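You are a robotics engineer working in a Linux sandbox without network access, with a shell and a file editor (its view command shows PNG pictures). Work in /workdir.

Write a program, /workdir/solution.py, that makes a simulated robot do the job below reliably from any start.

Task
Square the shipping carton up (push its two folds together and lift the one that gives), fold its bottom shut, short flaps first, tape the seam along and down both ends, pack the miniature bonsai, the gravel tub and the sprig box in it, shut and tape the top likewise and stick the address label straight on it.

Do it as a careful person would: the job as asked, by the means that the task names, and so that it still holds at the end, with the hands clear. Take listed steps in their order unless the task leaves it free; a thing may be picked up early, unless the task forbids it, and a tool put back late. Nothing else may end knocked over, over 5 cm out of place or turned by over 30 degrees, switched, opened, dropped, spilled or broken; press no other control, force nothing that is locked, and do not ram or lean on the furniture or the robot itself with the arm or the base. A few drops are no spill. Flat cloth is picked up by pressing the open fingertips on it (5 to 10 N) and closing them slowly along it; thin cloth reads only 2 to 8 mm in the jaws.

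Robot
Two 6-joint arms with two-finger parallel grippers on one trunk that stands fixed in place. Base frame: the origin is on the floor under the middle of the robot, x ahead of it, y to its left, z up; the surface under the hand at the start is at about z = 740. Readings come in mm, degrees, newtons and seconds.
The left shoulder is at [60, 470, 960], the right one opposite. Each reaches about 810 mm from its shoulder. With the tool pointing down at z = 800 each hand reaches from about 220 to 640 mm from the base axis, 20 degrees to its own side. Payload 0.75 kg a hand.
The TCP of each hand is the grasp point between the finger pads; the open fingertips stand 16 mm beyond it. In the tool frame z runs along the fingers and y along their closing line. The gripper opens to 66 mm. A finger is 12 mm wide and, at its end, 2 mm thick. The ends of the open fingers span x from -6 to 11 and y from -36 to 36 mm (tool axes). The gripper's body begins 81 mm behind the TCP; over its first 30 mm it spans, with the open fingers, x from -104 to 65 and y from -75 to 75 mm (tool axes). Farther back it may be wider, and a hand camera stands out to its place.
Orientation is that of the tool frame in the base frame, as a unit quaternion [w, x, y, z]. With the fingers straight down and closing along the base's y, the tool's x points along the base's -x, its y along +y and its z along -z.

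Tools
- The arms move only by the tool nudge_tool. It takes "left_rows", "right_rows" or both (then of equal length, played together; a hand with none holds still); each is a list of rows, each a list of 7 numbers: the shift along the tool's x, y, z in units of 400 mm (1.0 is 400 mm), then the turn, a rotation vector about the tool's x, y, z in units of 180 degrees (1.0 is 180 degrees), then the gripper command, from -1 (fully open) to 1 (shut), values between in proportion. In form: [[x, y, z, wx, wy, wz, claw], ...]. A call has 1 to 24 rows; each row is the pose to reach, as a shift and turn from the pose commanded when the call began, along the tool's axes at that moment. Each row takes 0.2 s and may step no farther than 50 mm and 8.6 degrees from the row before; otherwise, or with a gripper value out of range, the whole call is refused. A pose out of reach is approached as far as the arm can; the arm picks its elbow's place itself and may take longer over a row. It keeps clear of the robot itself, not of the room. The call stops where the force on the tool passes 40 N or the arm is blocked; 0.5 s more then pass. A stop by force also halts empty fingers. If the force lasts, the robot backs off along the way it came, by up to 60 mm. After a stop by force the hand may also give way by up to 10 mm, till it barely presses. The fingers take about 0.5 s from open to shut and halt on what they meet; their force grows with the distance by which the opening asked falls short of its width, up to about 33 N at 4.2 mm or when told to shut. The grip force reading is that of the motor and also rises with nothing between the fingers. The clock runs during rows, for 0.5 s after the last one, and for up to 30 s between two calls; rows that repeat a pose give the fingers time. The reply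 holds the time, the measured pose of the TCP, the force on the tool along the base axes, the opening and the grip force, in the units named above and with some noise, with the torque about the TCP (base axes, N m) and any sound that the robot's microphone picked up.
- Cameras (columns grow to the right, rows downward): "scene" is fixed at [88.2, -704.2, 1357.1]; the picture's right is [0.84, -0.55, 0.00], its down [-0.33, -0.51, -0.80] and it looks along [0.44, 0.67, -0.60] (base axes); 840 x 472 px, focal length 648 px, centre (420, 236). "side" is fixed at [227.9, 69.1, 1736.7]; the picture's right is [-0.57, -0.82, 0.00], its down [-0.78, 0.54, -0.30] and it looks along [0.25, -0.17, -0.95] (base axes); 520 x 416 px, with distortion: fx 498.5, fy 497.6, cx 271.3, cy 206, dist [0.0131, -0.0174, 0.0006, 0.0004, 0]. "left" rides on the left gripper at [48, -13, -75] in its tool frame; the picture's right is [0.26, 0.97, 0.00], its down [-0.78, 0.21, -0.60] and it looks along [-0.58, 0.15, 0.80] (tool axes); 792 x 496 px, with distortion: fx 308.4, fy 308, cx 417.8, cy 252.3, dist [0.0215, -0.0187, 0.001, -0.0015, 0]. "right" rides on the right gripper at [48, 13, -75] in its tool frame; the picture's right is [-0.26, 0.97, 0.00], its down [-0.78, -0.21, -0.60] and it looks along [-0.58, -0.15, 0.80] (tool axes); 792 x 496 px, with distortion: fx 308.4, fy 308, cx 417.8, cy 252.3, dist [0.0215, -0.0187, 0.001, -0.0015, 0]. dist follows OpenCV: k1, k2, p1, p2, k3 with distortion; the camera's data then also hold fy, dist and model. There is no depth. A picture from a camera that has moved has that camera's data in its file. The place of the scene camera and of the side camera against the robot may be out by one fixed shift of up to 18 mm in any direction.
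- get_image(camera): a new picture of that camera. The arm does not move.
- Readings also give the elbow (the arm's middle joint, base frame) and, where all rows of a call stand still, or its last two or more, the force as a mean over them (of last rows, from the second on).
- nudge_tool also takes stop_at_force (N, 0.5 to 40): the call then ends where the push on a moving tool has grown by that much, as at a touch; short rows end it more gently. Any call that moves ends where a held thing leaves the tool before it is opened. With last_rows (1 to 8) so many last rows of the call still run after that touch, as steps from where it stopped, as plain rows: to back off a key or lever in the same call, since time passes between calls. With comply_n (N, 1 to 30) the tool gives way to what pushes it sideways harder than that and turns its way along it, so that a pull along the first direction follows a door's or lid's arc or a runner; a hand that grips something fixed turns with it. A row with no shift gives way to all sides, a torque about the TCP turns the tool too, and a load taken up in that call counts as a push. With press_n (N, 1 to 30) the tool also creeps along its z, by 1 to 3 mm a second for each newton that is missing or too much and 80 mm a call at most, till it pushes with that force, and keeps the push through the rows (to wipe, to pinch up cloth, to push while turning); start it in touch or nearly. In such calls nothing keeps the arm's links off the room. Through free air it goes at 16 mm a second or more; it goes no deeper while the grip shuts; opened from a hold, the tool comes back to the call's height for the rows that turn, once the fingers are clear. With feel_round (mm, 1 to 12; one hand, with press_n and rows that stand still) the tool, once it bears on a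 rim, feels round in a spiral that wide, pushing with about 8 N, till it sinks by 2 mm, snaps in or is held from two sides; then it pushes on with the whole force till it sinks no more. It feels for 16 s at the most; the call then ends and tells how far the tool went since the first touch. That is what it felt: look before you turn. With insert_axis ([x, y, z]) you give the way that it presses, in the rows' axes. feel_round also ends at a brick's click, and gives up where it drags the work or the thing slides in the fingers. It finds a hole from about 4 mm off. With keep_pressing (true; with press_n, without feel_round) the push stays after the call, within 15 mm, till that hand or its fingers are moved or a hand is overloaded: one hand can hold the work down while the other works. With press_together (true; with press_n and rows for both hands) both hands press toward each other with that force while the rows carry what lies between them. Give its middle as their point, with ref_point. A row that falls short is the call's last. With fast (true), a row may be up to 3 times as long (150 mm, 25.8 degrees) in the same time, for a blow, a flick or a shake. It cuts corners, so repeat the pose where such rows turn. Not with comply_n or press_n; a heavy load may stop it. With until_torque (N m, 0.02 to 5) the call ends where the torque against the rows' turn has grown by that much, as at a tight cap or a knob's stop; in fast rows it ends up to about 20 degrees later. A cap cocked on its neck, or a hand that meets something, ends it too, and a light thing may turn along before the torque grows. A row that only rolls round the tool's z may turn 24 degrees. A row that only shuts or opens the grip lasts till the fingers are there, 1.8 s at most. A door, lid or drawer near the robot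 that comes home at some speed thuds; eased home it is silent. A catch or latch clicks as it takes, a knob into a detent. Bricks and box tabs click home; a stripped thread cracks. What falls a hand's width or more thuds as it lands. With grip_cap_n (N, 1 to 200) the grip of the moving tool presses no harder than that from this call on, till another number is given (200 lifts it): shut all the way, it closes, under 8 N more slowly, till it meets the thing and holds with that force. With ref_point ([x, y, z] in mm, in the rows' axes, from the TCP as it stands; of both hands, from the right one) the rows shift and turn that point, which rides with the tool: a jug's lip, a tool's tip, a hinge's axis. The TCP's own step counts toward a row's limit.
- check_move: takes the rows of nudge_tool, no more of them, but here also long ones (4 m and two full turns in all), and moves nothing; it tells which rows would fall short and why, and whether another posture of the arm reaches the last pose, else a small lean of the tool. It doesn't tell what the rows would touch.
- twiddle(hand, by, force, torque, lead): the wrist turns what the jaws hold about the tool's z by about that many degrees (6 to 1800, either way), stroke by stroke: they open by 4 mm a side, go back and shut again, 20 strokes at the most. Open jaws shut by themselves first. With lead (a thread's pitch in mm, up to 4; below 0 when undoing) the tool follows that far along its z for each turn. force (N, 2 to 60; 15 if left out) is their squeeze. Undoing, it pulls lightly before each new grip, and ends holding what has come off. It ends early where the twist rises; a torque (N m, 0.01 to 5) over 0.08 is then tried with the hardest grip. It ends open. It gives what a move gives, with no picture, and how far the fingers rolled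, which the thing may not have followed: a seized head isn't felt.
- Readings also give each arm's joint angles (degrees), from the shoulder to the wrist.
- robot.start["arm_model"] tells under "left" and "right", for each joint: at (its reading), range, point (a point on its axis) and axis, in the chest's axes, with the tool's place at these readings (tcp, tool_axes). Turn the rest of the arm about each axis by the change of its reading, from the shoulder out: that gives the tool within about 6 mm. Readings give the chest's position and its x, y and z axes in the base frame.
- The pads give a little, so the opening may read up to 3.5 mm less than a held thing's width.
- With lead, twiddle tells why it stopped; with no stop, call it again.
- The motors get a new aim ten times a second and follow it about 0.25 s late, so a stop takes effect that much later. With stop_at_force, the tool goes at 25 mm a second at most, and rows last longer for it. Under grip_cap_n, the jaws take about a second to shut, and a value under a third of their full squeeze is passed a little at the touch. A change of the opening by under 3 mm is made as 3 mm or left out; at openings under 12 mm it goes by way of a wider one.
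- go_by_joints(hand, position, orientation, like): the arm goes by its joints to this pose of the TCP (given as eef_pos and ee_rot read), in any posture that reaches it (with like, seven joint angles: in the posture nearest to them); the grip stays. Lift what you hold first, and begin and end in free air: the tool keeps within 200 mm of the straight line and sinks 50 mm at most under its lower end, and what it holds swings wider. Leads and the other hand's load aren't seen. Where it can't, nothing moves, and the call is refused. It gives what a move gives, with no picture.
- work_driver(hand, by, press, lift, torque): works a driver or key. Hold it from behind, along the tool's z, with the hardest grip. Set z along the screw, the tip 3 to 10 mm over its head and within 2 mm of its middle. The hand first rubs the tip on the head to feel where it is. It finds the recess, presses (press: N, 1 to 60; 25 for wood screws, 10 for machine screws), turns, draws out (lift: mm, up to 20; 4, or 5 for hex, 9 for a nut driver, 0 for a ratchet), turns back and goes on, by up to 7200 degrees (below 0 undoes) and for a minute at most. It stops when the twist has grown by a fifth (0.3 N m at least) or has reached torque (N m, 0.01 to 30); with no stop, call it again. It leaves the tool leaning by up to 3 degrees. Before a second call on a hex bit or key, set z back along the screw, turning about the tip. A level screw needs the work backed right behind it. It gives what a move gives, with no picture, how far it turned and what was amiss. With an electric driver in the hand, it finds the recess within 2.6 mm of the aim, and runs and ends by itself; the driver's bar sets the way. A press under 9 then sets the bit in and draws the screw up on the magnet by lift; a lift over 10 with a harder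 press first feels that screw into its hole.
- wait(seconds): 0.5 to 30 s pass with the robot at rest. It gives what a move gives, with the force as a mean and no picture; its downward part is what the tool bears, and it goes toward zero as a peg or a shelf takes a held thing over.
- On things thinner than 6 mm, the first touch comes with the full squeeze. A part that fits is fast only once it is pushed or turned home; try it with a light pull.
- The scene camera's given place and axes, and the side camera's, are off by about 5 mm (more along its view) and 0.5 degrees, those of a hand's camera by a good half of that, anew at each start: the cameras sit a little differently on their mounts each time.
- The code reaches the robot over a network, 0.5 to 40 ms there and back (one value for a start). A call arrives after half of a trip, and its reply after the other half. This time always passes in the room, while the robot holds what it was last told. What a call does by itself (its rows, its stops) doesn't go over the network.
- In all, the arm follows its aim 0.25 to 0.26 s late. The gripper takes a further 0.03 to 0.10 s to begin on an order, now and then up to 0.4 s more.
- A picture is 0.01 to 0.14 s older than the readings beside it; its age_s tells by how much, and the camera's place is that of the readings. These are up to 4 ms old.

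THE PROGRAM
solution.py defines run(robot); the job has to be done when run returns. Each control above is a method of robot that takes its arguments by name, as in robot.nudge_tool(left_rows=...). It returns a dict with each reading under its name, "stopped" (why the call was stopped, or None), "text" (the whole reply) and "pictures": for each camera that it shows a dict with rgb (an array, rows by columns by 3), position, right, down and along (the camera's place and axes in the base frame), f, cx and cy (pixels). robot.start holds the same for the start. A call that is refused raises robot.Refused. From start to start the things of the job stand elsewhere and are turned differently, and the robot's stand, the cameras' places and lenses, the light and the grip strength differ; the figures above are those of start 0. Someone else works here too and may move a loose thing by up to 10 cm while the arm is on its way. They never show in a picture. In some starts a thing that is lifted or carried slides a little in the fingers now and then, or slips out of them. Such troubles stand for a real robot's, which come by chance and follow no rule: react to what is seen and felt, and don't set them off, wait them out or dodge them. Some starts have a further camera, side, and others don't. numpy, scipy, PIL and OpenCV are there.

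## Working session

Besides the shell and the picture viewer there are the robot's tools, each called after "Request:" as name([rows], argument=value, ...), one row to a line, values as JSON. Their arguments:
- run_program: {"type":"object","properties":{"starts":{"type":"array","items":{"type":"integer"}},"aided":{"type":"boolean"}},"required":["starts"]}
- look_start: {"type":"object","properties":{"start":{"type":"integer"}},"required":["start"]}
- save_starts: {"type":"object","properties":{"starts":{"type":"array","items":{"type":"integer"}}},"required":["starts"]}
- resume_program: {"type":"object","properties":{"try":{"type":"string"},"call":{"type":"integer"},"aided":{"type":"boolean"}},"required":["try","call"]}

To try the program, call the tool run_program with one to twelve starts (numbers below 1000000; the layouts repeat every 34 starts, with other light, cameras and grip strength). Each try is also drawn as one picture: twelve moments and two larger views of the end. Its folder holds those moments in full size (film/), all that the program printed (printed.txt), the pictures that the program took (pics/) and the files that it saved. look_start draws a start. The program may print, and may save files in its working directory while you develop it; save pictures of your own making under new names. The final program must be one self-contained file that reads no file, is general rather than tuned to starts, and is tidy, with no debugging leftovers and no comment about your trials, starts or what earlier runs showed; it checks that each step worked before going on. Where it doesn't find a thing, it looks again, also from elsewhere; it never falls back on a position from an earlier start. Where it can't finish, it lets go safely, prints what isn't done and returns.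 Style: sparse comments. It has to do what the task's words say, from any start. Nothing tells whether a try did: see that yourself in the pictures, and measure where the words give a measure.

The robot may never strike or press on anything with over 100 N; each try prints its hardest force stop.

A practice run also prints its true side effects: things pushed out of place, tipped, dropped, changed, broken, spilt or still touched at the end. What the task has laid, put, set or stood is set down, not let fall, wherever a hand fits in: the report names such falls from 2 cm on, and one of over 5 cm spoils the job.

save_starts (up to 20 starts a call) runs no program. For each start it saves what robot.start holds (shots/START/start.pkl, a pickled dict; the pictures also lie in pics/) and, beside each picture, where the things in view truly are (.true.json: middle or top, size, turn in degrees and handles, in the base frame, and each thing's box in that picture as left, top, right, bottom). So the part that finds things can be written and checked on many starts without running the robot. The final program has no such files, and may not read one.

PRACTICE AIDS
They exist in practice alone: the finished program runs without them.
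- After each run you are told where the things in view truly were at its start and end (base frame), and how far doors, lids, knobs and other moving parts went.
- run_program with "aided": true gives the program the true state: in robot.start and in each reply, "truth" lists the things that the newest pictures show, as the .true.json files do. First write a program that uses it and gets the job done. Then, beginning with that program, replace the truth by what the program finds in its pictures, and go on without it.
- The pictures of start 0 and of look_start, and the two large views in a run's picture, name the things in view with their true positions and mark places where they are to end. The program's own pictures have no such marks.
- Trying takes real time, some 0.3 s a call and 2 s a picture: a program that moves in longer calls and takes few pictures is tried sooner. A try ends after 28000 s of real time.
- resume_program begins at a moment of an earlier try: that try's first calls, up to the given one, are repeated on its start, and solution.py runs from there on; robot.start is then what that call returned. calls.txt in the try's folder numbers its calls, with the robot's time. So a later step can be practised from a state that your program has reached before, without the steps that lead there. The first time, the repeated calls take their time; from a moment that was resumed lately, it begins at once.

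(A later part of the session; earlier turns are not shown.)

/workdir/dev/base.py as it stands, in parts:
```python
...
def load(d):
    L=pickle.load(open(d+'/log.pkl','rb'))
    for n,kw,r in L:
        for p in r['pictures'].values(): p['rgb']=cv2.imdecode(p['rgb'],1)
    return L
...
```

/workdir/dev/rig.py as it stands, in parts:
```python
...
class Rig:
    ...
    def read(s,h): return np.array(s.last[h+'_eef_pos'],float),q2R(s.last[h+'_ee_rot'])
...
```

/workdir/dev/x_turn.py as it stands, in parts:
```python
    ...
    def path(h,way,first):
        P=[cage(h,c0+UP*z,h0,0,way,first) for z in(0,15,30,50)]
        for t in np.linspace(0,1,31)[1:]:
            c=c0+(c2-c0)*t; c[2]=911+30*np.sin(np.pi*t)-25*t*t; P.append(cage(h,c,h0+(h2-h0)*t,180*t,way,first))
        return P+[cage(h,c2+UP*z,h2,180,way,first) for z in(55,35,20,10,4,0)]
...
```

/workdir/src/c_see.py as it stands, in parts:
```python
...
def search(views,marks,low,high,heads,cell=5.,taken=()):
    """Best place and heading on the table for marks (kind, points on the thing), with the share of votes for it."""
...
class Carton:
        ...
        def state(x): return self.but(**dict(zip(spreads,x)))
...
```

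```bash
cd /workdir && cat src/b_rig.py src/e_plan.py
```

```text
#: Moving the soft arms
class Arm:
    """One arm: what it was told, what it should reach, and the errors of its joints, its camera and its stand."""
    def __init__(self,hand,reading):
        self.hand=hand; self.error=np.zeros(18); self.gap=66.; self.margin=0.; self.taken_at=None
        self.update(reading); self.forget(); self.hold(None); camera=reading['pictures'][hand]; p,R=self.read
        self.lens=(R.T@(np.array(camera['position'])-p),R.T@camera_axes(camera))
    def update(self,reading):
        w,x,y,z=reading[self.hand+'_ee_rot']
        self.read=(np.array(reading[self.hand+'_eef_pos'],float),Rotation.from_quat([x,y,z,w]).as_matrix())
        self.angles=self.refined(np.delete(reading[self.hand+'_joint angles'],2),*self.read)
        self.opening=reading[self.hand+'_opening']; self.force=np.array(reading[self.hand+'_force'],float)
    def refined(self,q,p,R):
        """Joint readings sharpened by the finer reading of the tool's pose."""
        rough,axes=fk(self.hand,q); J=jacobian(self.hand,q); J[:3]*=5
        error=np.r_[(p-rough)/200,np.radians(spin_of(R@axes.T))]
        return q+np.degrees(np.linalg.solve(J.T@J+.01*np.eye(6),J.T@error))
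    def forget(self):
        self.told=self.read; self.lost=True; self.goal=None; self.bias=np.zeros(6); self.way=np.zeros(6); self.exert()
    def hold(self,name,*load): self.held,self.load,self.width=name,load,self.opening if name else 0
    def exert(self,force=(0,0,0),torque=(0,0,0)): self.wrench=np.r_[force,torque].astype(float)
    @property
    def q(self): return self.angles+self.error[:6]
    @property
    def pose(self): return mounted(self.hand,self.error[12:],*fk(self.hand,self.q))
    @property
    def aim(self): return self.goal or self.pose
    @property
    def miss(self): return self.pose[0]-self.aim[0]
    def distance(self,points):
        (centres,),radii=arm_balls(self.hand,self.q,self.gap,self.load); squares=(points**2).sum(-1)[...,None]-2*points@centres.T+(centres**2).sum(-1)
        return (np.sqrt(np.maximum(squares,0))-radii).min(-1)
    def give(self,direction):
        """Millimetres that the tool yields for each newton along a direction."""
        lever=direction@jacobian(self.hand,self.q)[:3]
        return 1000*(lever*lever/STIFFNESS).sum()
    def solved(self,p,R,near): return ik(self.hand,*mounted(self.hand,-self.error[12:],p,R),near)
    def reaches(self,pose):
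        q=self.solved(*pose[:2],self.q)
        return q is not None and abs(q[4])>=8 and (q>Q_LOW).all() and (q<Q_HIGH).all()
    def line(self,p,R=None,gap=None,step=40.):
        p0,R0=self.aim; turn=np.zeros(3) if R is None else spin_of(R0.T@R)
        n=int(max(1,np.ceil(norm(p-p0)/step),np.ceil(norm(turn)/7)))
        return [(p0+(p-p0)*k/n,R0@spin(turn*k/n),gap) for k in range(1,n+1)]
    def toward(self,p,R=None,step=40.): return list(takewhile(self.reaches,self.line(p,R,step=step))) or[self.aim]
    def commands(self,path):
        """Poses to ask for so that the tool truly follows the path and exerts its wrench."""
        q=moved=self.q; out=[]
        for p,R,*gap in path:
            q=self.solved(p,R,q)
            if q is None or abs(q[4])<6 or (q<Q_LOW-6).any() or (q>Q_HIGH+6).any(): raise Trouble(f'the {self.hand} hand cannot reach {np.round(p)}')
            sag,friction=slack(self.hand,q); going=np.abs(q-moved)>.06
            self.way=np.where(going,np.sign(q-moved),self.way*.7); moved=np.where(going,q,moved)
            strain=np.degrees(jacobian(self.hand,q).T@self.wrench/STIFFNESS)
            asked=np.clip(q-self.error[:6]-sag+friction*self.way+self.bias+strain,Q_LOW+.3,Q_HIGH-.3)
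            out.append((*fk(self.hand,asked),gap[0] if gap else None))
        self.goal=tuple(path[-1][:2])
        return out

class Rig:
    """Both arms, the cameras and the things that the arms must keep clear of."""
    def __init__(self,robot):
        self.robot=robot; self.arms={hand:Arm(hand,robot.start) for hand in HANDS}
        self.things={}; self.places={}; self.packed=[]; self.astray=set(); self.carton=self.gun=self.gun_home=None; self.turning=self.label_laid=False; self.label_turn=0; self.edge=self.ground=None; self.heard=''; self.scene_error=np.zeros(6); self.tints={}
    def __getitem__(self,hand): return self.arms[hand]
    def call(self,control,**arguments):
        try: reply=getattr(self.robot,control)(**arguments)
        except self.robot.Refused as refusal: raise Trouble(f'{control} was refused: {refusal}')
        for arm in self.arms.values(): arm.update(reply)
        self.heard+=' '+(reply.get('heard') or '')
        return reply
    def wait(self,seconds): self.call('wait',seconds=seconds)
    def play(self,paths,**options):
        """Runs a path of (position, orientation, finger gap) for one hand or both together."""
        n=max(map(len,paths.values())); asked={h:self[h].commands(path+path[-1:]*(n-len(path))) for h,path in paths.items()}
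        rows={h:[] for h in paths}; last={h:self[h].told for h in paths}
        for k in range(n):
            steps={h:(asked[h][k][0]-last[h][0],spin_of(last[h][1].T@asked[h][k][1])) for h in paths}
            m=int(max(max(norm(shift)/49,norm(turn)/8.4) for shift,turn in steps.values()))+1
            for h,(shift,turn) in steps.items():
                rows[h]+=[(last[h][0]+shift*j/m,last[h][1]@spin(turn*j/m),asked[h][k][2]) for j in range(1,m+1)]; last[h]=asked[h][k]
        n=len(rows[h])
        for batch in np.array_split(np.arange(n),(n+23)//24):
            arguments={}
            for h in paths:
                arm=self[h]; p0,R0=arm.told; arguments[h+'_rows']=[]
                for p,R,gap in(rows[h][k] for k in batch):
                    arm.gap=arm.gap if gap is None else gap
                    row=(*((p-p0)@R0/400),*(spin_of(R0.T@R)/180),np.clip(1-arm.gap/33,-1,1))
                    arguments[h+'_rows'].append([float(value) for value in row])
                arm.told=(p,R)
            self.check(self.call('nudge_tool',**arguments,**options),paths)
    def check(self,reply,moved):
        """Raises Trouble if a move was stopped or fell well short, or if a hand has lost what it held."""
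        shortfalls=[float(mm)+2*float(turn) for mm,turn in re.findall(r'short by ([\d.]+) mm and ([\d.]+)',reply['text'])]
        short=max(shortfalls,default=99*('out of reach' in reply['text'])); why=reply['stopped'] or 'a pose was out of reach'*(short>8)
        for hand,arm in self.arms.items():
            if why and(hand in moved or hand in why): arm.forget()
            elif short and hand in moved: arm.lost=True
            if why and hand in moved and "robot's body" in reply['text']: arm.margin+=min(short,20)+4
            if hand in why and 'left the tool' in why or arm.opening<arm.width-12: why=why or f'the {arm.held} has slipped out'; self.lose(hand)
        if why: raise Trouble(why)
    def lose(self,hand):
        """Notes that a thing has slipped out of a hand, and about where."""
        arm=self[hand]
        if arm.held in self.places and arm.held not in self.things:
            p,R=arm.pose; self.places[arm.held]=np.r_[(p+R@np.vstack(arm.load)[:,:3].mean(0))[:2],self.places[arm.held][2]]
        arm.hold(None); arm.gap=66.
    def move(self,hand,p,R=None,gap=None,step=40.): self.play({hand:self[hand].line(p,R,gap,step)})
    def shift(self,hand,by,gap=None,step=40.): self.move(hand,self[hand].aim[0]+by,None,gap,step)
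    def move_both(self,poses,step=40.): self.play({h:self[h].line(*pose,step=step) for h,pose in poses.items()})
    def withdraw(self,step=25.,**shifts):
        """Takes the push off hands and shifts them, each as far as it can go."""
        for hand in shifts: self[hand].exert()
        self.play({h:self[h].toward(self[h].aim[0]+by,step=step) for h,by in shifts.items()})
    def grip(self,hands,gap,rows=4,force=200): self.play({h:[(*self[h].aim,gap)]*rows for h in hands},grip_cap_n=force)
    def settle(self,*hands,tolerance=1.,tries=4,most=1.5):
        """Trims the joints' aim until the tools stand where they should."""
        for _ in range(tries):
            off=[self[h] for h in hands if norm(self[h].miss)>tolerance]
            if not off: break
            for arm in off: arm.bias=np.clip(arm.bias+.85*(arm.solved(*arm.aim,arm.q)-arm.q),-most,most)
            self.play({arm.hand:[arm.aim] for arm in off})
    def hop(self,hand,q):
        """Goes by the joints, which also makes the commanded pose known again."""
        arm=self[hand]; asked=np.clip(q-arm.error[:6]-slack(hand,q)[0],Q_LOW+.3,Q_HIGH-.3); p,R=fk(hand,asked); x,y,z,w=Rotation.from_matrix(R).as_quat().tolist()
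        self.call('go_by_joints',hand=hand,position=p.tolist(),orientation=[w,x,y,z],like=np.insert(asked,2,0).tolist())
        arm.told=(p,R); arm.goal=mounted(hand,arm.error[12:],*fk(hand,q)); arm.lost=False
    def clearance(self,hand,Q,gap=None,skip=(),alone=False):
        """Distance from the arm to the table, the trunk, the known things and the other arm, for each posture."""
        arm=self[hand]; centres,radii=arm_balls(hand,Q,arm.gap if gap is None else gap,arm.load)
        gaps=[block_gap(thing,centres) for name,thing in self.things.items() if name not in skip]
        gaps.append(np.maximum(centres[...,0]-174,centres[...,2]-846)+8+30*alone)
        gaps.append(np.maximum(norm(centres[...,:2]-shoulder(hand)[:2],axis=-1)-105,centres[...,2]-1020)+999*(np.arange(len(radii))>=len(radii)-8))
        if 'table' not in skip: gaps.append(centres[...,2]-TABLE)
        if not alone: gaps.append(self[OTHER[hand]].distance(centres)-10)
        return (np.min(gaps,0)-radii).min(1)
    def rate(self,hand,path,gap=0,skip=('carton','table'),enough=15):
        """How comfortably a hand can follow a path; below zero it cannot."""
        room,Q=postures(hand,path,self[hand].margin)
        return room if Q is None else min(room,self.clearance(hand,Q,gap,skip,True).min(),enough)
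    def route(self,hand,start,end,gap,room=25.):
        """A way through joint space, found with two random trees."""
        ends=self.clearance(hand,np.array([start,end]),gap)-3; rng=np.random.default_rng(1)
        def span(a,b): return norm((a-b)*[8,8,6,3,4,1.5],axis=-1)
        def free(a,b):
            Q=np.linspace(a,b,int(span(a,b)/22)+2); needed=np.minimum(ends[0]+room/250*span(Q,start),ends[1]+room/250*span(Q,end))
            return (self.clearance(hand,Q,gap)>=np.minimum(room,needed)).all()
        if free(start,end): return [start,end]
        low=[-60,-80,22,-170,min(16,start[4],end[4]),-170]; trees=([[start]],[[end]])
        for k in range(1500):
            scatter=rng.normal(size=6)*[8,12,12,20,15,20]*rng.uniform(.3,1.5+k/200)
            q=np.clip(start+(end-start)*rng.choice([0,1,rng.random()])+scatter,low,Q_HIGH-8); joined=[]
            for tree in trees:
                branch=min(tree,key=lambda way:span(way[-1],q))
                if free(branch[-1],q): tree.append(branch+[q]); joined.append(branch)
            if len(joined)==2: break
        else:
            if room>8: return self.route(hand,start,end,gap,room-20)
            raise Trouble(f'there is no free way for the {hand} hand')
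        way=joined[0]+[q]+joined[1][::-1]
        for _ in range(25):
            i,j=sorted(rng.choice(len(way)-1,2,replace=False)); a,b=(way[n]+(way[n+1]-way[n])*rng.random() for n in(i,j))
            if free(a,b): way=way[:i+1]+[a,b]+way[j+1:]
        return way
    def travel(self,hand,pose,gap=None,then=()):
        """Goes round all known things to a pose, in the posture that suits the path which follows."""
        arm=self[hand]; Q=postures(hand,[pose,*then])[1]; gap=None if arm.held else gap
        if Q is None or spare(hand,Q,-12)<-4: raise Trouble(f'the {hand} hand cannot reach {np.round(pose[0])}')
        if arm.lost: self.hop(hand,arm.q)
        way=self.route(hand,arm.q,Q[0],max(arm.gap,gap or 0)); Q=np.vstack([np.linspace(a,b,30) for a,b in zip(way,way[1:])])
        p,R=chains(hand,Q)[2:]; turns=np.degrees(Rotation.from_matrix(R[:-1].transpose(0,2,1)@R[1:]).magnitude())
        cost=np.r_[0,np.cumsum(np.max([norm(np.diff(p,axis=0),axis=1)/40,turns/7.2,np.abs(np.diff(Q,axis=0)).max(1)/11],0)+1e-9)]
        marks=np.linspace(0,cost[-1],int(cost[-1])+2)[1:]; rows=[]; side=np.sign(arm.q[4]); arm.bias=np.zeros(6); arm.exert()
        for q in np.stack([np.interp(marks,cost,joint) for joint in Q.T],1):
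            if q[4]*side>=9: rows.append((*fk(hand,q),gap)); continue
            if rows: self.play({hand:rows})
            self.hop(hand,q); rows=[]; side=np.sign(q[4])*(abs(q[4])>=9)
        self.play({hand:rows or [(*pose[:2],gap)]})
    def look(self,*cameras): return [View(self,name,self.robot.get_image(camera=name)['pictures'][name]) for name in cameras]

#: Choosing where and how to work
ENOUGH=10.
class Move:
    """A hand's part in a step: its path for a state of the carton, the styles to choose from, its finger gap, the things it may touch and how many of its first poses must stay off the carton."""
    def __init__(self,hand,path,styles=((),),gap=0,skip=(),outside=0): self.hand,self.path,self.styles,self.gap,self.skip,self.outside=hand,path,styles,gap,skip,outside
    def rate(self,rig,carton,style):
        path=self.path(carton,style); balls=hand_balls(self.hand,self.gap); room=rig.rate(self.hand,path,self.gap,('carton','table',*self.skip))
        if room<-20 or not self.outside: return room
        return min(room,(block_gap(carton.block(),np.array([p+balls[:,:3]@R.T for p,R,*_ in path[:self.outside]]))-balls[:,3]).min())
    def best(self,rig,carton,enough=ENOUGH):
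        """The rating of the first style whose path is comfortable, or else of the best one, and that style."""
        best=(-np.inf,None)
        for style in self.styles:
            best=max(best,(min(self.rate(rig,carton,style),enough),style),key=lambda option:option[0])
            if best[0]>=enough: break
        return best
def can_make(rig,moves,carton=None,least=-3): return all(move.best(rig,carton or rig.carton)[0]>least for move in moves)
def room_for(rig,carton):
    points=np.vstack([carton.marks()[0][1]@rz(carton.head).T+spot((carton.x,carton.y)),corners(carton.parts())])
    return min(block_gap(thing,points).min()-10 for name,thing in rig.things.items() if name!='carton')
def footing(rig,carton):
    """Room between the carton and other things, or between its base and the table's edge."""
    if carton.lying: base,overhang=corners(carton.parts()),85
    else: base,overhang=np.array([middle+along*length*t for middle,_,along,length,_ in map(carton.wall,FLAPS) for t in(-.14,.14)]),12*carton.closed_below
    return min(room_for(rig,carton),(base[:,0]-np.polyval(rig.edge,base[:,1])).min()+overhang)
class Sweep:
    """The room that the carton itself needs while it changes its shape."""
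    def __init__(self,*changes): self.changes=changes
    def best(self,rig,carton): return min(room_for(rig,carton.but(**change)) for change in self.changes),None
def station(rig,moves,like,xs,ys,heads,attainable=lambda carton:True):
    """The place for the carton, near the given one, from which the hands make their moves most comfortably."""
    def cost(carton): return np.hypot(carton.x-like.x,carton.y-like.y)/40+abs(carton.head-like.head)/8+5*(carton is not like)
    best=(-75,None); moves=list(moves)
    for carton in sorted([like,*(like.but(x=x,y=y,head=head) for x,y,head in product(xs,ys,heads))],key=cost):
        if ENOUGH-cost(carton)<=best[0]: break
        score=min(ENOUGH,footing(rig,carton))-cost(carton)
        for k,move in enumerate(moves):
            if score<=best[0]: break
            rating=move.best(rig,carton)[0]; score=min(score,min(rating,3*rating)-cost(carton))
            if score<=best[0]: moves.insert(0,moves.pop(k))
        if score>best[0] and (carton is like or attainable(carton)): best=(score,carton)
    if best[1] is None: raise Trouble('there is no room for the carton')
    DBG('station',best[1],footing(rig,best[1]),[move.best(rig,best[1])[0] for move in moves])
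    return best[1]
def apart(a,b): return np.hypot(a.x-b.x,a.y-b.y)+3*abs(a.head-b.head)
def go(rig,hand,path,gap,first=True):
    """Travels to the start of a path. The first hand to do so sends the other away if that is in the way."""
    Q=postures(hand,path)[1]; other=rig[OTHER[hand]]
    if first and Q is not None and not other.held:
        centres,radii=arm_balls(hand,Q[0],gap,rig[hand].load)
        if (other.distance(centres)-radii).min()<30: rest(rig,other.hand)
    rig.travel(hand,path[0],gap,path[1:])
def approach(rig,*moves):
    """Brings the hands to the start of their moves and looks again. Returns the carton and each move's style."""
    for attempt in range(5):
        before=rig.carton; styles=[move.best(rig,before)[1] for move in moves]
        for move,style in zip(moves,styles): go(rig,move.hand,move.path(before,style),move.gap,move is moves[0])
        rig.settle(*(move.hand for move in moves),tolerance=2.5,tries=1)
        try: track(rig,(),place=3,shear=2)
        except Trouble:
            if attempt<2: track(rig); continue
        if apart(before,rig.carton)<30: return rig.carton,*styles
    raise Trouble('the carton does not stay in one place')
def close_in(rig,hand,name,plan,path_of,gap):
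    """Brings a hand before a thing and looks again until it is seen to stay there. Returns its place and what plan made of it."""
    confirmed=False
    for _ in range(5):
        place=rig.places[name]; planned=plan(place); go(rig,hand,path_of(place,planned),gap); rig.settle(hand,tolerance=2,tries=1)
        seen=locate(rig,rig.look(hand,'scene'),name,place)
        if norm(rig.places[name]-place)<15 and(seen or confirmed): return rig.places[name],planned
        confirmed=not seen and norm(find(rig,name,(hand,))-place)<8
    raise Trouble(f'the {name} does not stay in one place')
def above(pose,height): return pose[0]+UP*height,*pose[1:]
```

```bash
cd /workdir && python3 tmp/v.py 132_start232 3 620 207 208 219 220 221 227
```

```text
(no output)
```

View /workdir/tmp/m.png

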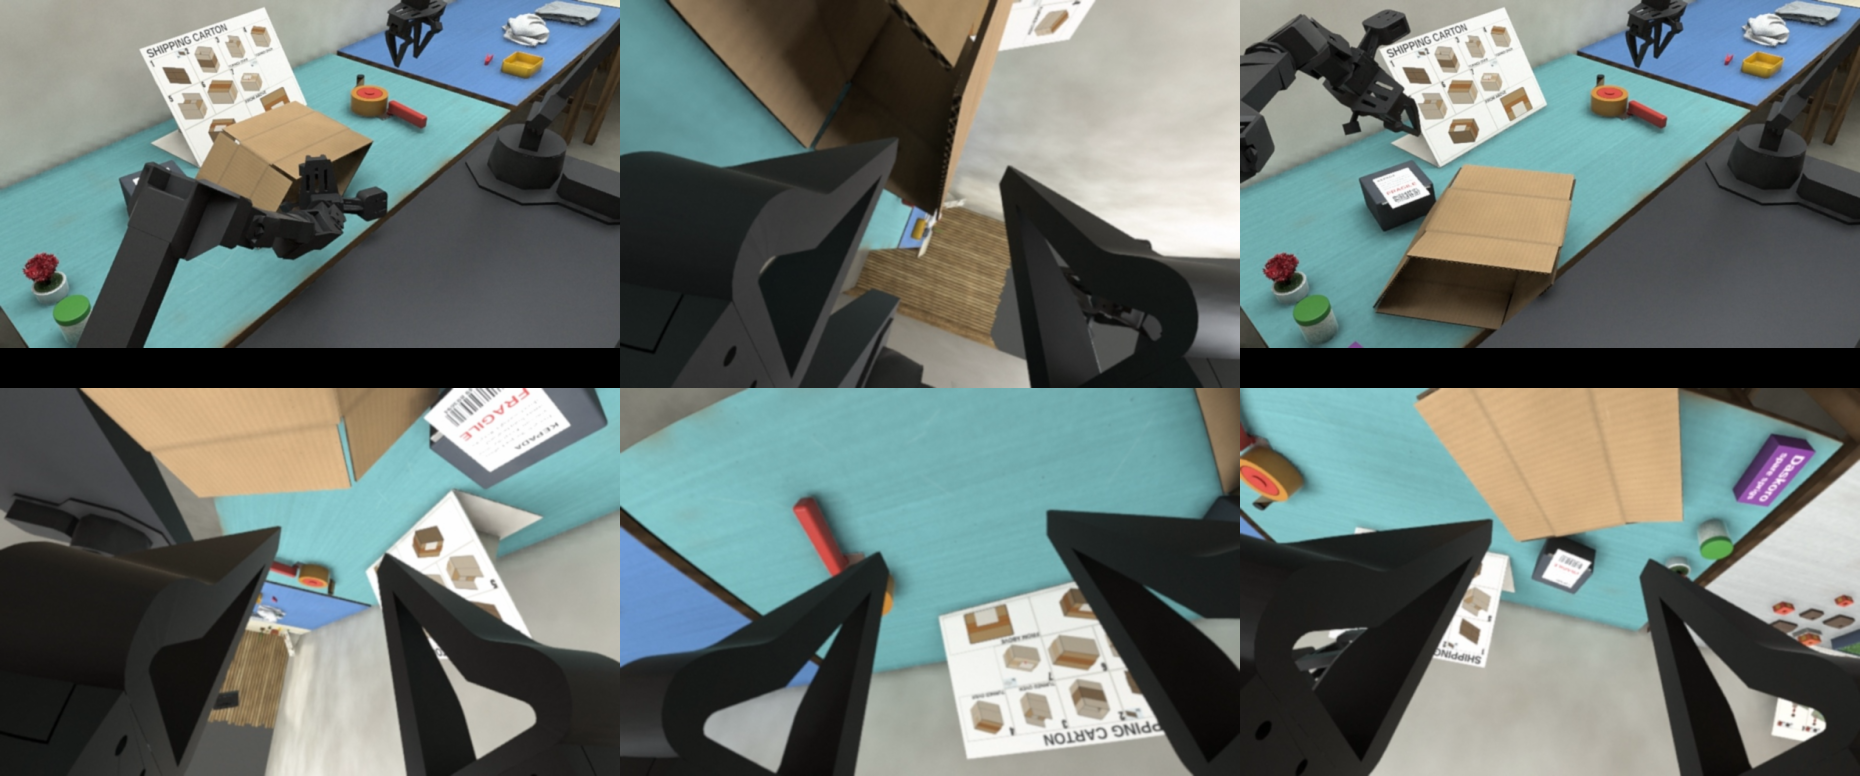

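```bash
cd /workdir && cat > tmp/s1.py <<'E'
import glob,pickle,re,os,numpy as np
rows=[]
for d in sorted(glob.glob('runs/1[0-9][0-9]_*')):
    if not os.path.exists(d+'/log.pkl') or not os.path.exists(d+'/out.txt'): continue
    t=open(d+'/out.txt').read(); m=re.search(r'== 3 stand.*?\n(.*?)(\d+) pinch ([\d.]+)\n(\d+) track \d+ (<.*?>) (\S+) \S+ \|T (.*?)\n',t,re.S)
    if not m: continue
    try: L=pickle.load(open(d+'/log.pkl','rb')); S=pickle.load(open(d+'/state.pkl','rb'))
    except Exception as e: continue
    off=S[min(S)][0]; k=int(m[2])-off
    r1,r2=L[k+1][2],L[k+2][2]
    print(d[5:],m[3],'z %.0f f %.0f,%.0f,%.0f o %.1f | z %.0f f %.0f'%(r1['left_eef_pos'][2],*r1['left_force'],r1['left_opening'],r2['left_eef_pos'][2],r2['left_force'][2]),m[6],m[7][:46])
E
python3 tmp/s1.py | tail -90; grep -n "def pinch" -A8 src/*.py | cut -c1-260
```

```text
103_start29 2.9 z 1005 f -3,2,-1 o 2.5 | z 999 f 3 92 380,5.5 y-85 t90 fb1 ft1 lw53 rb1
103_start30 3 z 1012 f -4,3,-2 o 2.2 | z 1007 f 3 92 382,-1 y-87 t90 ft1 lw53 rb1
103_start33 2.4 z 996 f -5,4,-2 o 2.4 | z 990 f 2 90 384,9 y-86 t90 fb1 ft1 lw53 rb1
103_start46 2.3 z 987 f -2,2,0 o 2.3 | z 982 f 2 87 379,17.5 y-84 t90 kb1 fb1 ft2 lw49 rb1
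103_start47 2.7 z 997 f -6,6,-2 o 2.6 | z 992 f 4 97 378,11.5 y-84 t90 ft1 lw54 rb1
103_start62 2.5 z 1003 f 0,-1,2 o 2.3 | z 996 f 3 92 372,3.5 y-87 t90 kb1 ft1 lw45
106_start32 3.1 z 1007 f -4,2,-2 o 2.5 | z 1001 f 3 89 382,4.5 y-86 t90 fb1 ft1 lt1 lw56 rb1
107_start34 2.5 z 1000 f -5,4,-2 o 2.4 | z 995 f 2 86 384,6 y-86 t90 ft1 lw53 rb1
107_start35 2.8 z 1000 f 0,0,0 o 2.5 | z 994 f 1 86 358,18 y-85 t90 kb-1 fb1 ft1 lw56 rb1
107_start38 2.8 z 997 f -5,4,-2 o 2.5 | z 991 f 1 93 378,10.5 y-85 t90 ft1 lw53 rb1
107_start40 2.5 z 999 f -4,4,-3 o 2.5 | z 992 f 2 96 385,7 y-86 t90 ft1 lw52 rb1
107_start66 2.7 z 1008 f -2,0,0 o 2.4 | z 1000 f 2 92 382,0.5 y-87 t90 kb1 fb1 ft1 lw53 rb1
107_start78 2.8 z 999 f -4,3,-1 o 2.5 | z 993 f 4 96 386,10 y-85 t90 kb1 ft2 lw44
111_start42 2.5 z 998 f -2,1,-1 o 2.3 | z 993 f 3 98 375,2 y-86 t90 ft1 lw52 rb1
111_start43 2.6 z 989 f 1,-0,1 o 2.6 | z 985 f 6 93 374,-2 y-84 t90 ft2 lw51 rb1
111_start45 3.3 z 996 f -6,4,-3 o 2.6 | z 988 f 4 91 376,14 y-84 t90 ft1 lw54 rb1
111_start48 3.5 z 994 f -4,4,-2 o 2.7 | z 988 f 3 93 378,9.5 y-86 t90 ft1 lw51 rb1
111_start49 2.5 z 995 f -5,5,-3 o 2.3 | z 990 f 2 94 380,15.5 y-85 t90 ft1 lw52 rb1
111_start50 2.6 z 1004 f -0,1,1 o 2.6 | z 998 f 2 91 392,2.5 y-86 t90 ft2 lw55 rb1
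111_start51 2.9 z 999 f -3,3,-2 o 2.4 | z 992 f 3 87 380,2.5 y-85 t90 ft1 lw51 rb1
111_start53 2.5 z 998 f -5,4,-2 o 2.3 | z 992 f 2 95 381,8.5 y-86 t90 ft1 lw56 rb1
113_start57 2.5 z 1010 f -5,4,-3 o 2.4 | z 1005 f 2 91 386,6 y-85 t90 ft2 lw57 rb1
113_start59 3.2 z 997 f -6,4,-1 o 2.5 | z 994 f 9 92 376,8 y-84 t90 ft2 lw51 rb1
113_start61 2.6 z 1002 f 2,-2,1 o 2.4 | z 999 f 2 95 362,-13 y-79 t90 lw61 rb1
113_start63 3.3 z 1006 f -5,3,-1 o 2.6 | z 1000 f 3 95 382,2.5 y-85 t90 ft1 lw53 rb1
113_start65 2.5 z 1003 f -5,4,-2 o 2.3 | z 996 f 1 88 427,9.5 y-85 t90 kb-1 ft1 lw54 rb1
113_start67 2.4 z 991 f -4,4,-3 o 2.4 | z 986 f 4 90 384,11 y-85 t90 fb1 ft1 lw52 rb1
119_start68 2.8 z 1003 f -5,4,-3 o 2.6 | z 998 f 2 91 394,11 y-86 t90 ft1 lb1 lw52 rb1
119_start71 2.4 z 1013 f -5,3,-2 o 2.4 | z 1007 f 2 94 386,0 y-87 t90 ft1 lw52 rb1
119_start72 2.6 z 995 f -4,4,-1 o 2.3 | z 990 f 4 93 382,18.5 y-84 t90 ft1 lw52 rb1
119_start73 2.5 z 998 f -5,5,-3 o 2.3 | z 992 f 3 93 374,9 y-85 t90 ft1 lt1 lw61 rb1
119_start88 2.8 z 998 f -6,6,-3 o 2.3 | z 992 f 2 96 378,7 y-85 t90 kb1 fb1 ft1 lw57 rb1
119_start99 3 z 1000 f -5,4,-2 o 2.6 | z 994 f 2 94 422,15 y-85 t90 ft1 lw52 rb1
122_start100 2.6 z 1009 f -3,2,-1 o 2.6 | z 1000 f -0 93 385,2 y-85 t90 ft1 lt1 lw59 rb1
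122_start103 2.7 z 999 f 0,-0,1 o 2.4 | z 992 f 2 94 356,8 y-85 t90 fb1 ft1 lw52 rb1
122_start104 3.2 z 1003 f 0,-0,0 o 2.6 | z 996 f 2 88 379,8.5 y-85 t90 ft1 lw52 rb1
122_start105 2.4 z 1011 f -6,4,-3 o 2.4 | z 1006 f 3 93 386,1.5 y-88 t90 ft1 lw53 rb1
122_start106 2.8 z 998 f -6,5,-3 o 2.5 | z 992 f 3 90 382,13 y-85 t90 kb-1 ft1 lw53 rb1
122_start107 2.6 z 1000 f -3,4,-2 o 2.2 | z 992 f 6 93 372,6 y-84 t90 fb1 ft1 lw53 rb1
122_start109 2.6 z 1002 f -6,5,-2 o 2.4 | z 997 f 3 90 382,6 y-85 t90 kb-1 fb1 ft1 lw54 rb1
122_start124 2.4 z 994 f 1,-1,1 o 2.4 | z 988 f 2 96 380,16 y-85 t90 ft1 lw51 rb1
122_start128 2.6 z 1003 f 0,-1,0 o 2.6 | z 995 f 3 96 396,10 y-86 t90 fb1 ft1 lw49 rb1
123_start111 2.4 z 992 f -0,-0,1 o 2.4 | z 986 f 3 92 372,2 y-85 t90 fb1 ft1 lw52 rb1
123_start112 2.6 z 998 f 1,0,1 o 2.4 | z 993 f 6 93 386,14.5 y-85 t90 ft1 lw52 rb1
123_start113 2.4 z 1003 f 1,-1,7 o 2.4 | z 1000 f 13 91 384,22 y-73 t90 kb-1 kt-1 ft1 lw59
123_start114 2.4 z 990 f -4,3,-2 o 2.4 | z 983 f 1 93 386,17.5 y-85 t90 fb1 ft1 lw54 rb1
123_start116 2.6 z 993 f 1,-0,1 o 2.3 | z 987 f 3 94 379,8.5 y-85 t90 ft1 lt1 lw60 rb1
123_start118 2.7 z 997 f 1,-1,0 o 2.7 | z 992 f 4 95 388,8 y-84 t90 ft1 lt1 lw51 rb1
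123_start129 2.5 z 1006 f 2,-1,-0 o 2.4 | z 1003 f 2 94 356,-10.5 y-81 t90 kb-1 ft1 lw51 rb1
123_start132 2.6 z 1005 f -4,4,-2 o 2.2 | z 1002 f 5 92 379,10 y-85 t90 ft1 lw52 rb1
123_start134 2.4 z 1004 f -2,3,1 o 2.4 | z 1002 f 3 94 381,-1.5 y-87 t90 kb1 ft1 lw50
123_start142 2.6 z 1007 f -0,1,6 o 2.2 | z 1005 f 15 88 398,14 y-81 t90 ft1 lt-1 lw44 rb1
125_start189 2.6 z 993 f 1,-1,2 o 2.2 | z 992 f 9 86 360,19.5 y-86 t90 fb1 ft2 lw52 rb1
125_start201 2.6 z 1007 f -2,2,4 o 2.6 | z 1005 f 13 95 424,11 y-81 t90 kb-1 ft1 lb1 lt-1 lw43
126_start195 2.6 z 995 f -6,5,-2 o 2.3 | z 990 f 3 92 377,5.5 y-86 t90 ft1 lw56 rb1
126_start204 2.6 z 1015 f -1,1,6 o 2.4 | z 1014 f 12 35 400,32 y-87 t77 kb-1 fb-1 ft3 lb1 lt-1 lw45 rb
126_start205 2.6 z 999 f -0,1,1 o 2.2 | z 994 f 4 95 357,19.5 y-85 t90 ft2 lw48 rb1
126_start207 2.5 z 1012 f -5,5,-2 o 2.4 | z 1007 f 3 96 385,3 y-86 t90 ft2 lw52 rb1
126_start208 2.7 z 997 f -6,6,-2 o 2.3 | z 991 f 3 87 376,11.5 y-85 t90 kb1 ft2 lw58 rb1
126_start211 2.5 z 1014 f -2,1,3 o 2.3 | z 1012 f 12 89 386,5 y-80 t90 kb-1 ft2 lt-1 lw55 rb1
127_start210 2.3 z 1011 f -0,1,5 o 2.3 | z 1010 f 16 92 397,23 y-83 t90 ft2 lb1 lw43
127_start213 2.6 z 990 f -0,0,1 o 2.2 | z 985 f 6 95 374,1 y-84 t90 ft1 lw47 rb1
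127_start214 2.4 z 1000 f 0,-0,1 o 2.4 | z 995 f 3 92 392,20 y-85 t90 kb-1 ft1 lw51 rb1
127_start216 2.5 z 988 f -3,3,-1 o 2.4 | z 982 f 4 93 384,18.5 y-84 t90 ft1 lw55 rb1
127_start217 2.4 z 999 f 2,0,3 o 2.4 | z 993 f 3 92 376,14.5 y-85 t90 kb1 ft1 lw43
127_start218 2.5 z 996 f 0,-2,3 o 2.5 | z 989 f 3 95 383,13 y-86 t90 kb1 fb1 ft1 lw45
127_start219 2.8 z 994 f -5,5,-1 o 2.5 | z 989 f 2 94 380,16 y-85 t90 ft1 lw52 rb1
127_start220 2.6 z 1006 f 1,-1,1 o 2.6 | z 1000 f 2 75 396,2.5 y-85 t90 fb1 ft1 lt1 lw57 rb1
127_start222 2.5 z 1002 f -3,1,-0 o 2.5 | z 998 f 2 93 384,9.5 y-85 t90 kb-1 ft2 lw52 rb1
127_start223 2.4 z 1006 f -0,1,6 o 2.4 | z 1004 f 16 97 386,20 y-76 t90 ft1 lb1 lt-1 lw42 rb1
132_start215 2.7 z 996 f -5,6,-4 o 2.4 | z 989 f 2 98 385,16.5 y-84 t90 fb1 ft1 lw56 rb1
132_start224 2.4 z 1014 f -1,1,5 o 2.4 | z 1013 f 15 99 388,30 y-80 t90 ft1 lw44 rb1
132_start225 2.7 z 996 f -5,3,-2 o 2.4 | z 990 f 3 94 380,12 y-85 t90 ft1 lw54 rb1
132_start226 3.1 z 990 f 0,-0,1 o 2.7 | z 985 f 4 91 380,15.5 y-85 t90 fb1 ft1 lw51 rb1
132_start227 2.7 z 1014 f -3,3,1 o 2.5 | z 1013 f 9 93 382,5 y-83 t90 ft2 lb1 lw44 rb1
132_start228 2.4 z 1003 f 1,-0,1 o 2.4 | z 1001 f 10 84 370,15.5 y-82 t90 kb1 ft2 lb1 lw48 rb1
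132_start229 2.7 z 999 f -0,0,1 o 2.7 | z 992 f 4 86 374,12.5 y-85 t90 ft2 lw47 rb1
132_start230 2.7 z 997 f 3,-3,1 o 2.4 | z 994 f 4 93 389,5.5 y-84 t90 fb1 ft2 lw53 rb1
132_start231 2.5 z 1007 f 0,0,1 o 2.5 | z 1001 f 3 94 354,-27 y-81 t90 ft1 lw55 rb1
132_start232 2.5 z 1048 f -2,-6,27 o 7.8 | z 1048 f 31 14.1 391,38 y-147 t1 kb-13 ft1 lt1 lw52
132_start234 2.4 z 1008 f -5,4,-2 o 2.4 | z 1004 f 4 90 390,3 y-83 t90 ft2 lw52 rb1
src/g_flaps.py:29:def pinch(rig,hands):
src/g_flaps.py-30-    rig.grip(hands,0); DBG('pinch',[rig[hand].opening for hand in hands])
src/g_flaps.py-31-    for hand in hands: rig[hand].held='carton'
src/g_flaps.py-32-    if min(rig[hand].opening for hand in hands)<1: raise Trouble('a flap was missed')
src/g_flaps.py-33-def start_short_flaps(rig):
src/g_flaps.py-34-    """Presses the upright short flaps down by their top edges, which does not skew the carton."""
src/g_flaps.py-35-    for _ in range(3):
src/g_flaps.py-36-        hands=[hand for hand in HANDS if getattr(rig.carton,hand)<17]
src/g_flaps.py-37-        if not hands: return
--
src/g_flaps.py:60:def pinch_flap(rig,name,goal=None):
src/g_flaps.py-61-    """Pinches the end of a long flap and, given a goal, carries the carton there. Returns the hand's roll."""
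src/g_flaps.py-62-    goal=goal and goal.but(shear=rig.carton.shear); carton,roll=approach(rig,crease_move(name,goal)); angle=getattr(carton,name)
src/g_flaps.py-63-    rig.move('left',*crease_pose(carton,name,roll,angle,50)); rig.settle('left'); rig.move('left',*crease_pose(carton,name,roll,angle),step=15); rig.settle('left'); pinch(rig,['left'])
src/g_flaps.py-64-    if goal:
src/g_flaps.py-65-        rig.play({'left':[crease_pose(carton.toward(goal,t),name,roll,angle) for t in np.linspace(0,1,int(apart(carton,goal)/18)+2)[1:]]})
src/g_flaps.py-66-        expect(rig,carton.toward(goal,1)); rig.settle('left')
src/g_flaps.py-67-    return roll
src/g_flaps.py-68-def free_flap(rig,name,roll,angle):
```

```bash
cd /workdir && ./out 132 'Trouble|:[0-9]+ ' 150 | grep -v "carton is not in a state" | head -70
```

```text
# runs/132_start215
Trouble in the step "pack the sprig box": the fingers met something on their way to the sprig box
pack:1428 take:815
# runs/132_start224
Trouble in the step "pack the gravel tub": the gravel tub has slipped out
pack:1429 move:224 play:207 check:217
# runs/132_start225
# runs/132_start226
# runs/132_start227
# runs/132_start228
Trouble in the step "tape the bottom": the carton has slid out of reach
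Trouble in the step "spread the top flaps": the long flaps do not stay out
Trouble in the step "tape the top": the tape did not take
tape:1505 lay_tape:1322
Trouble in the step "tape the top": stopped in row 8 (right hand): the held thing left the tool; the commanded pose is now the measured one
tape:1505 take_gun:1202 move:224 play:207 check:217
# runs/132_start229
Trouble in the step "tape the bottom": stopped in row 11 (right hand): the held thing left the tool; the commanded pose is now the measured one
tape:1505 lay_tape:1319 travel:294 play:207 check:217
# runs/132_start230
# runs/132_start231
Trouble in the step "tape the bottom": the carton has slid out of reach
Trouble in the step "tape the bottom": stopped in row 20 (right hand): the held thing left the tool; the commanded pose is now the measured one
tape:1505 lay_tape:1319 travel:294 play:207 check:217
Trouble in the step "tape the top": stopped in row 7 (right hand): the held thing left the tool; the commanded pose is now the measured one
tape:1505 take_gun:1202 move:224 play:207 check:217
# runs/132_start232
Trouble in the step "stand it up": the carton does not look as it should
stand_up:1147 track:659
recover:1529 review:669
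recover:1529 review:669
recover:1529 review:669
recover:1529 review:669
recover:1529 review:669
# runs/132_start233
# runs/132_start234
Trouble in the step "pack the sprig box": stopped in row 6 (left hand): the held thing left the tool; the commanded pose is now the measured one
pack:1429 move:224 play:207 check:217
```

```bash
cd /workdir && cat > tmp/s1.py <<'E'
import glob,pickle,re,os,numpy as np
from scipy.spatial.transform import Rotation as Ro
rows=[]
for d in sorted(glob.glob('runs/1[0-9][0-9]_*')):
    if not os.path.exists(d+'/log.pkl') or not os.path.exists(d+'/out.txt'): continue
    t=open(d+'/out.txt').read(); m=re.search(r'== 3 stand.*?\n(.*?)(\d+) pinch ([\d.]+)\n(\d+) track \d+ (<.*?>) (\S+) \S+ \|T (.*?)\n',t,re.S)
    if not m: continue
    try: L=pickle.load(open(d+'/log.pkl','rb')); S=pickle.load(open(d+'/state.pkl','rb'))
    except Exception as e: continue
    off=S[min(S)][0]; k=int(m[2])-off
    r0,r1,r2=L[k][2],L[k+1][2],L[k+2][2]; w,x,y,z=r1['left_ee_rot']; R=Ro.from_quat([x,y,z,w]).as_matrix()
    pre=re.findall(r'track \d+ <(.*?)L',m[1])[-1]
    rows.append((r2['left_force'][2]+r1['left_force'][2],'%s %s | down %.0f xz %.0f g %.0f | f %.0f,%.0f | %s'%(d[5:].replace('start',''),pre,np.degrees(np.arcsin(-R[2,2])),np.sign(R[2,0]),r0['left_grasp_force'],r1['left_force'][2],r2['left_force'][2],' '.join(m[7].split()[:3]))))
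rows.sort(reverse=True)
for _,s in rows[:24]+rows[24::4]: print(s)
E
python3 tmp/s1.py
```

```text
132_232 490,-147,-96.2 s48.9 | down 46 xz -1 g 28 | f 27,31 | 391,38 y-147 t1
127_223 481,-46,-101.3 s47.0 | down 31 xz -1 g 33 | f 6,16 | 386,20 y-76 t90
127_210 433,-104,-102.1 s42.6 | down 30 xz -1 g 32 | f 5,16 | 397,23 y-83 t90
123_113 511,-63,-108.6 s65.8 | down 32 xz -1 g 33 | f 7,13 | 384,22 y-73 t90
132_224 458,-20,-97.5 s47.5 | down 29 xz 1 g 27 | f 5,15 | 388,30 y-80 t90
123_142 453,-85,-99.2 s46.5 | down 31 xz -1 g 32 | f 6,15 | 398,14 y-81 t90
126_204 477,-2,-101.2 s52.9 | down 29 xz -1 g 33 | f 6,12 | 400,32 y-87 t77
125_201 498,-36,-110.6 s37.9 | down 31 xz -1 g 30 | f 4,13 | 424,11 y-81 t90
126_211 451,-76,-100.4 s58.2 | down 29 xz -1 g 33 | f 3,12 | 386,5 y-80 t90
125_189 477,-50,-101.1 s51.9 | down 32 xz -1 g 33 | f 2,9 | 360,19.5 y-86 t90
132_228 475,-68,-100.9 s50.8 | down 30 xz -1 g 33 | f 1,10 | 370,15.5 y-82 t90
132_227 478,-2,-101.9 s49.8 | down 28 xz -1 g 25 | f 1,9 | 382,5 y-83 t90
113_59 490,-41,-93.8 s48.1 | down 66 xz -1 g 30 | f -1,9 | 376,8 y-84 t90
127_213 486,-127,-93.5 s47.8 | down 57 xz -1 g 33 | f 1,6 | 374,1 y-84 t90
123_112 515,-98,-90.4 s49.6 | down 54 xz -1 g 32 | f 1,6 | 386,14.5 y-85 t90
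111_43 482,-117,-89.6 s48.6 | down 57 xz -1 g 27 | f 1,6 | 374,-2 y-84 t90
127_218 520,-110,-89.6 s48.0 | down 55 xz -1 g 32 | f 3,3 | 383,13 y-86 t90
127_217 509,-43,-99.8 s37.9 | down 31 xz -1 g 33 | f 3,3 | 376,14.5 y-85 t90
103_62 483,-147,-94.6 s47.3 | down 52 xz -1 g 33 | f 2,3 | 372,3.5 y-87 t90
132_230 485,-199,-99.6 s49.4 | down 53 xz -1 g 24 | f 1,4 | 389,5.5 y-84 t90
132_226 487,-160,-96.1 s50.4 | down 56 xz -1 g 22 | f 1,4 | 380,15.5 y-85 t90
123_118 484,-188,-92.8 s47.4 | down 41 xz -1 g 21 | f 0,4 | 388,8 y-84 t90
126_205 489,-145,-95.3 s47.2 | down 54 xz -1 g 33 | f 1,4 | 357,19.5 y-85 t90
132_229 492,-33,-105.5 s44.8 | down 32 xz -1 g 22 | f 1,4 | 374,12.5 y-85 t90
122_107 487,-115,-96.3 s49.3 | down 66 xz -1 g 33 | f -2,6 | 372,6 y-84 t90
132_231 445,-172,-90.2 s48.0 | down 39 xz -1 g 25 | f 1,3 | 354,-27 y-81 t90
107_78 521,-76,-85.8 s48.0 | down 54 xz -1 g 33 | f -1,4 | 386,10 y-85 t90
122_104 502,-107,-90.4 s49.0 | down 53 xz -1 g 24 | f 0,2 | 379,8.5 y-85 t90
111_42 500,-119,-91.7 s48.6 | down 55 xz -1 g 33 | f -1,3 | 375,2 y-86 t90
103_46 512,-97,-89.0 s47.2 | down 57 xz -1 g 33 | f 0,2 | 379,17.5 y-84 t90
123_129 442,-183,-90.0 s47.4 | down 39 xz -1 g 31 | f -0,2 | 356,-10.5 y-81 t90
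127_222 517,-96,-87.9 s48.2 | down 52 xz -1 g 27 | f -0,2 | 384,9.5 y-85 t90
122_109 482,-40,-87.8 s50.8 | down 52 xz -1 g 31 | f -2,3 | 382,6 y-85 t90
106_32 502,-102,-85.1 s50.2 | down 52 xz -1 g 25 | f -2,3 | 382,4.5 y-86 t90
126_208 475,-54,-103.2 s56.1 | down 68 xz -1 g 32 | f -2,3 | 376,11.5 y-85 t90
119_71 478,-102,-85.2 s48.1 | down 48 xz -1 g 33 | f -2,2 | 386,0 y-87 t90
113_65 478,-126,-84.4 s48.7 | down 53 xz -1 g 33 | f -2,1 | 427,9.5 y-85 t90
111_53 476,-67,-90.7 s52.6 | down 54 xz -1 g 33 | f -2,2 | 381,8.5 y-86 t90
132_215 502,-32,-103.8 s52.5 | down 68 xz -1 g 31 | f -4,2 | 385,16.5 y-84 t90
```

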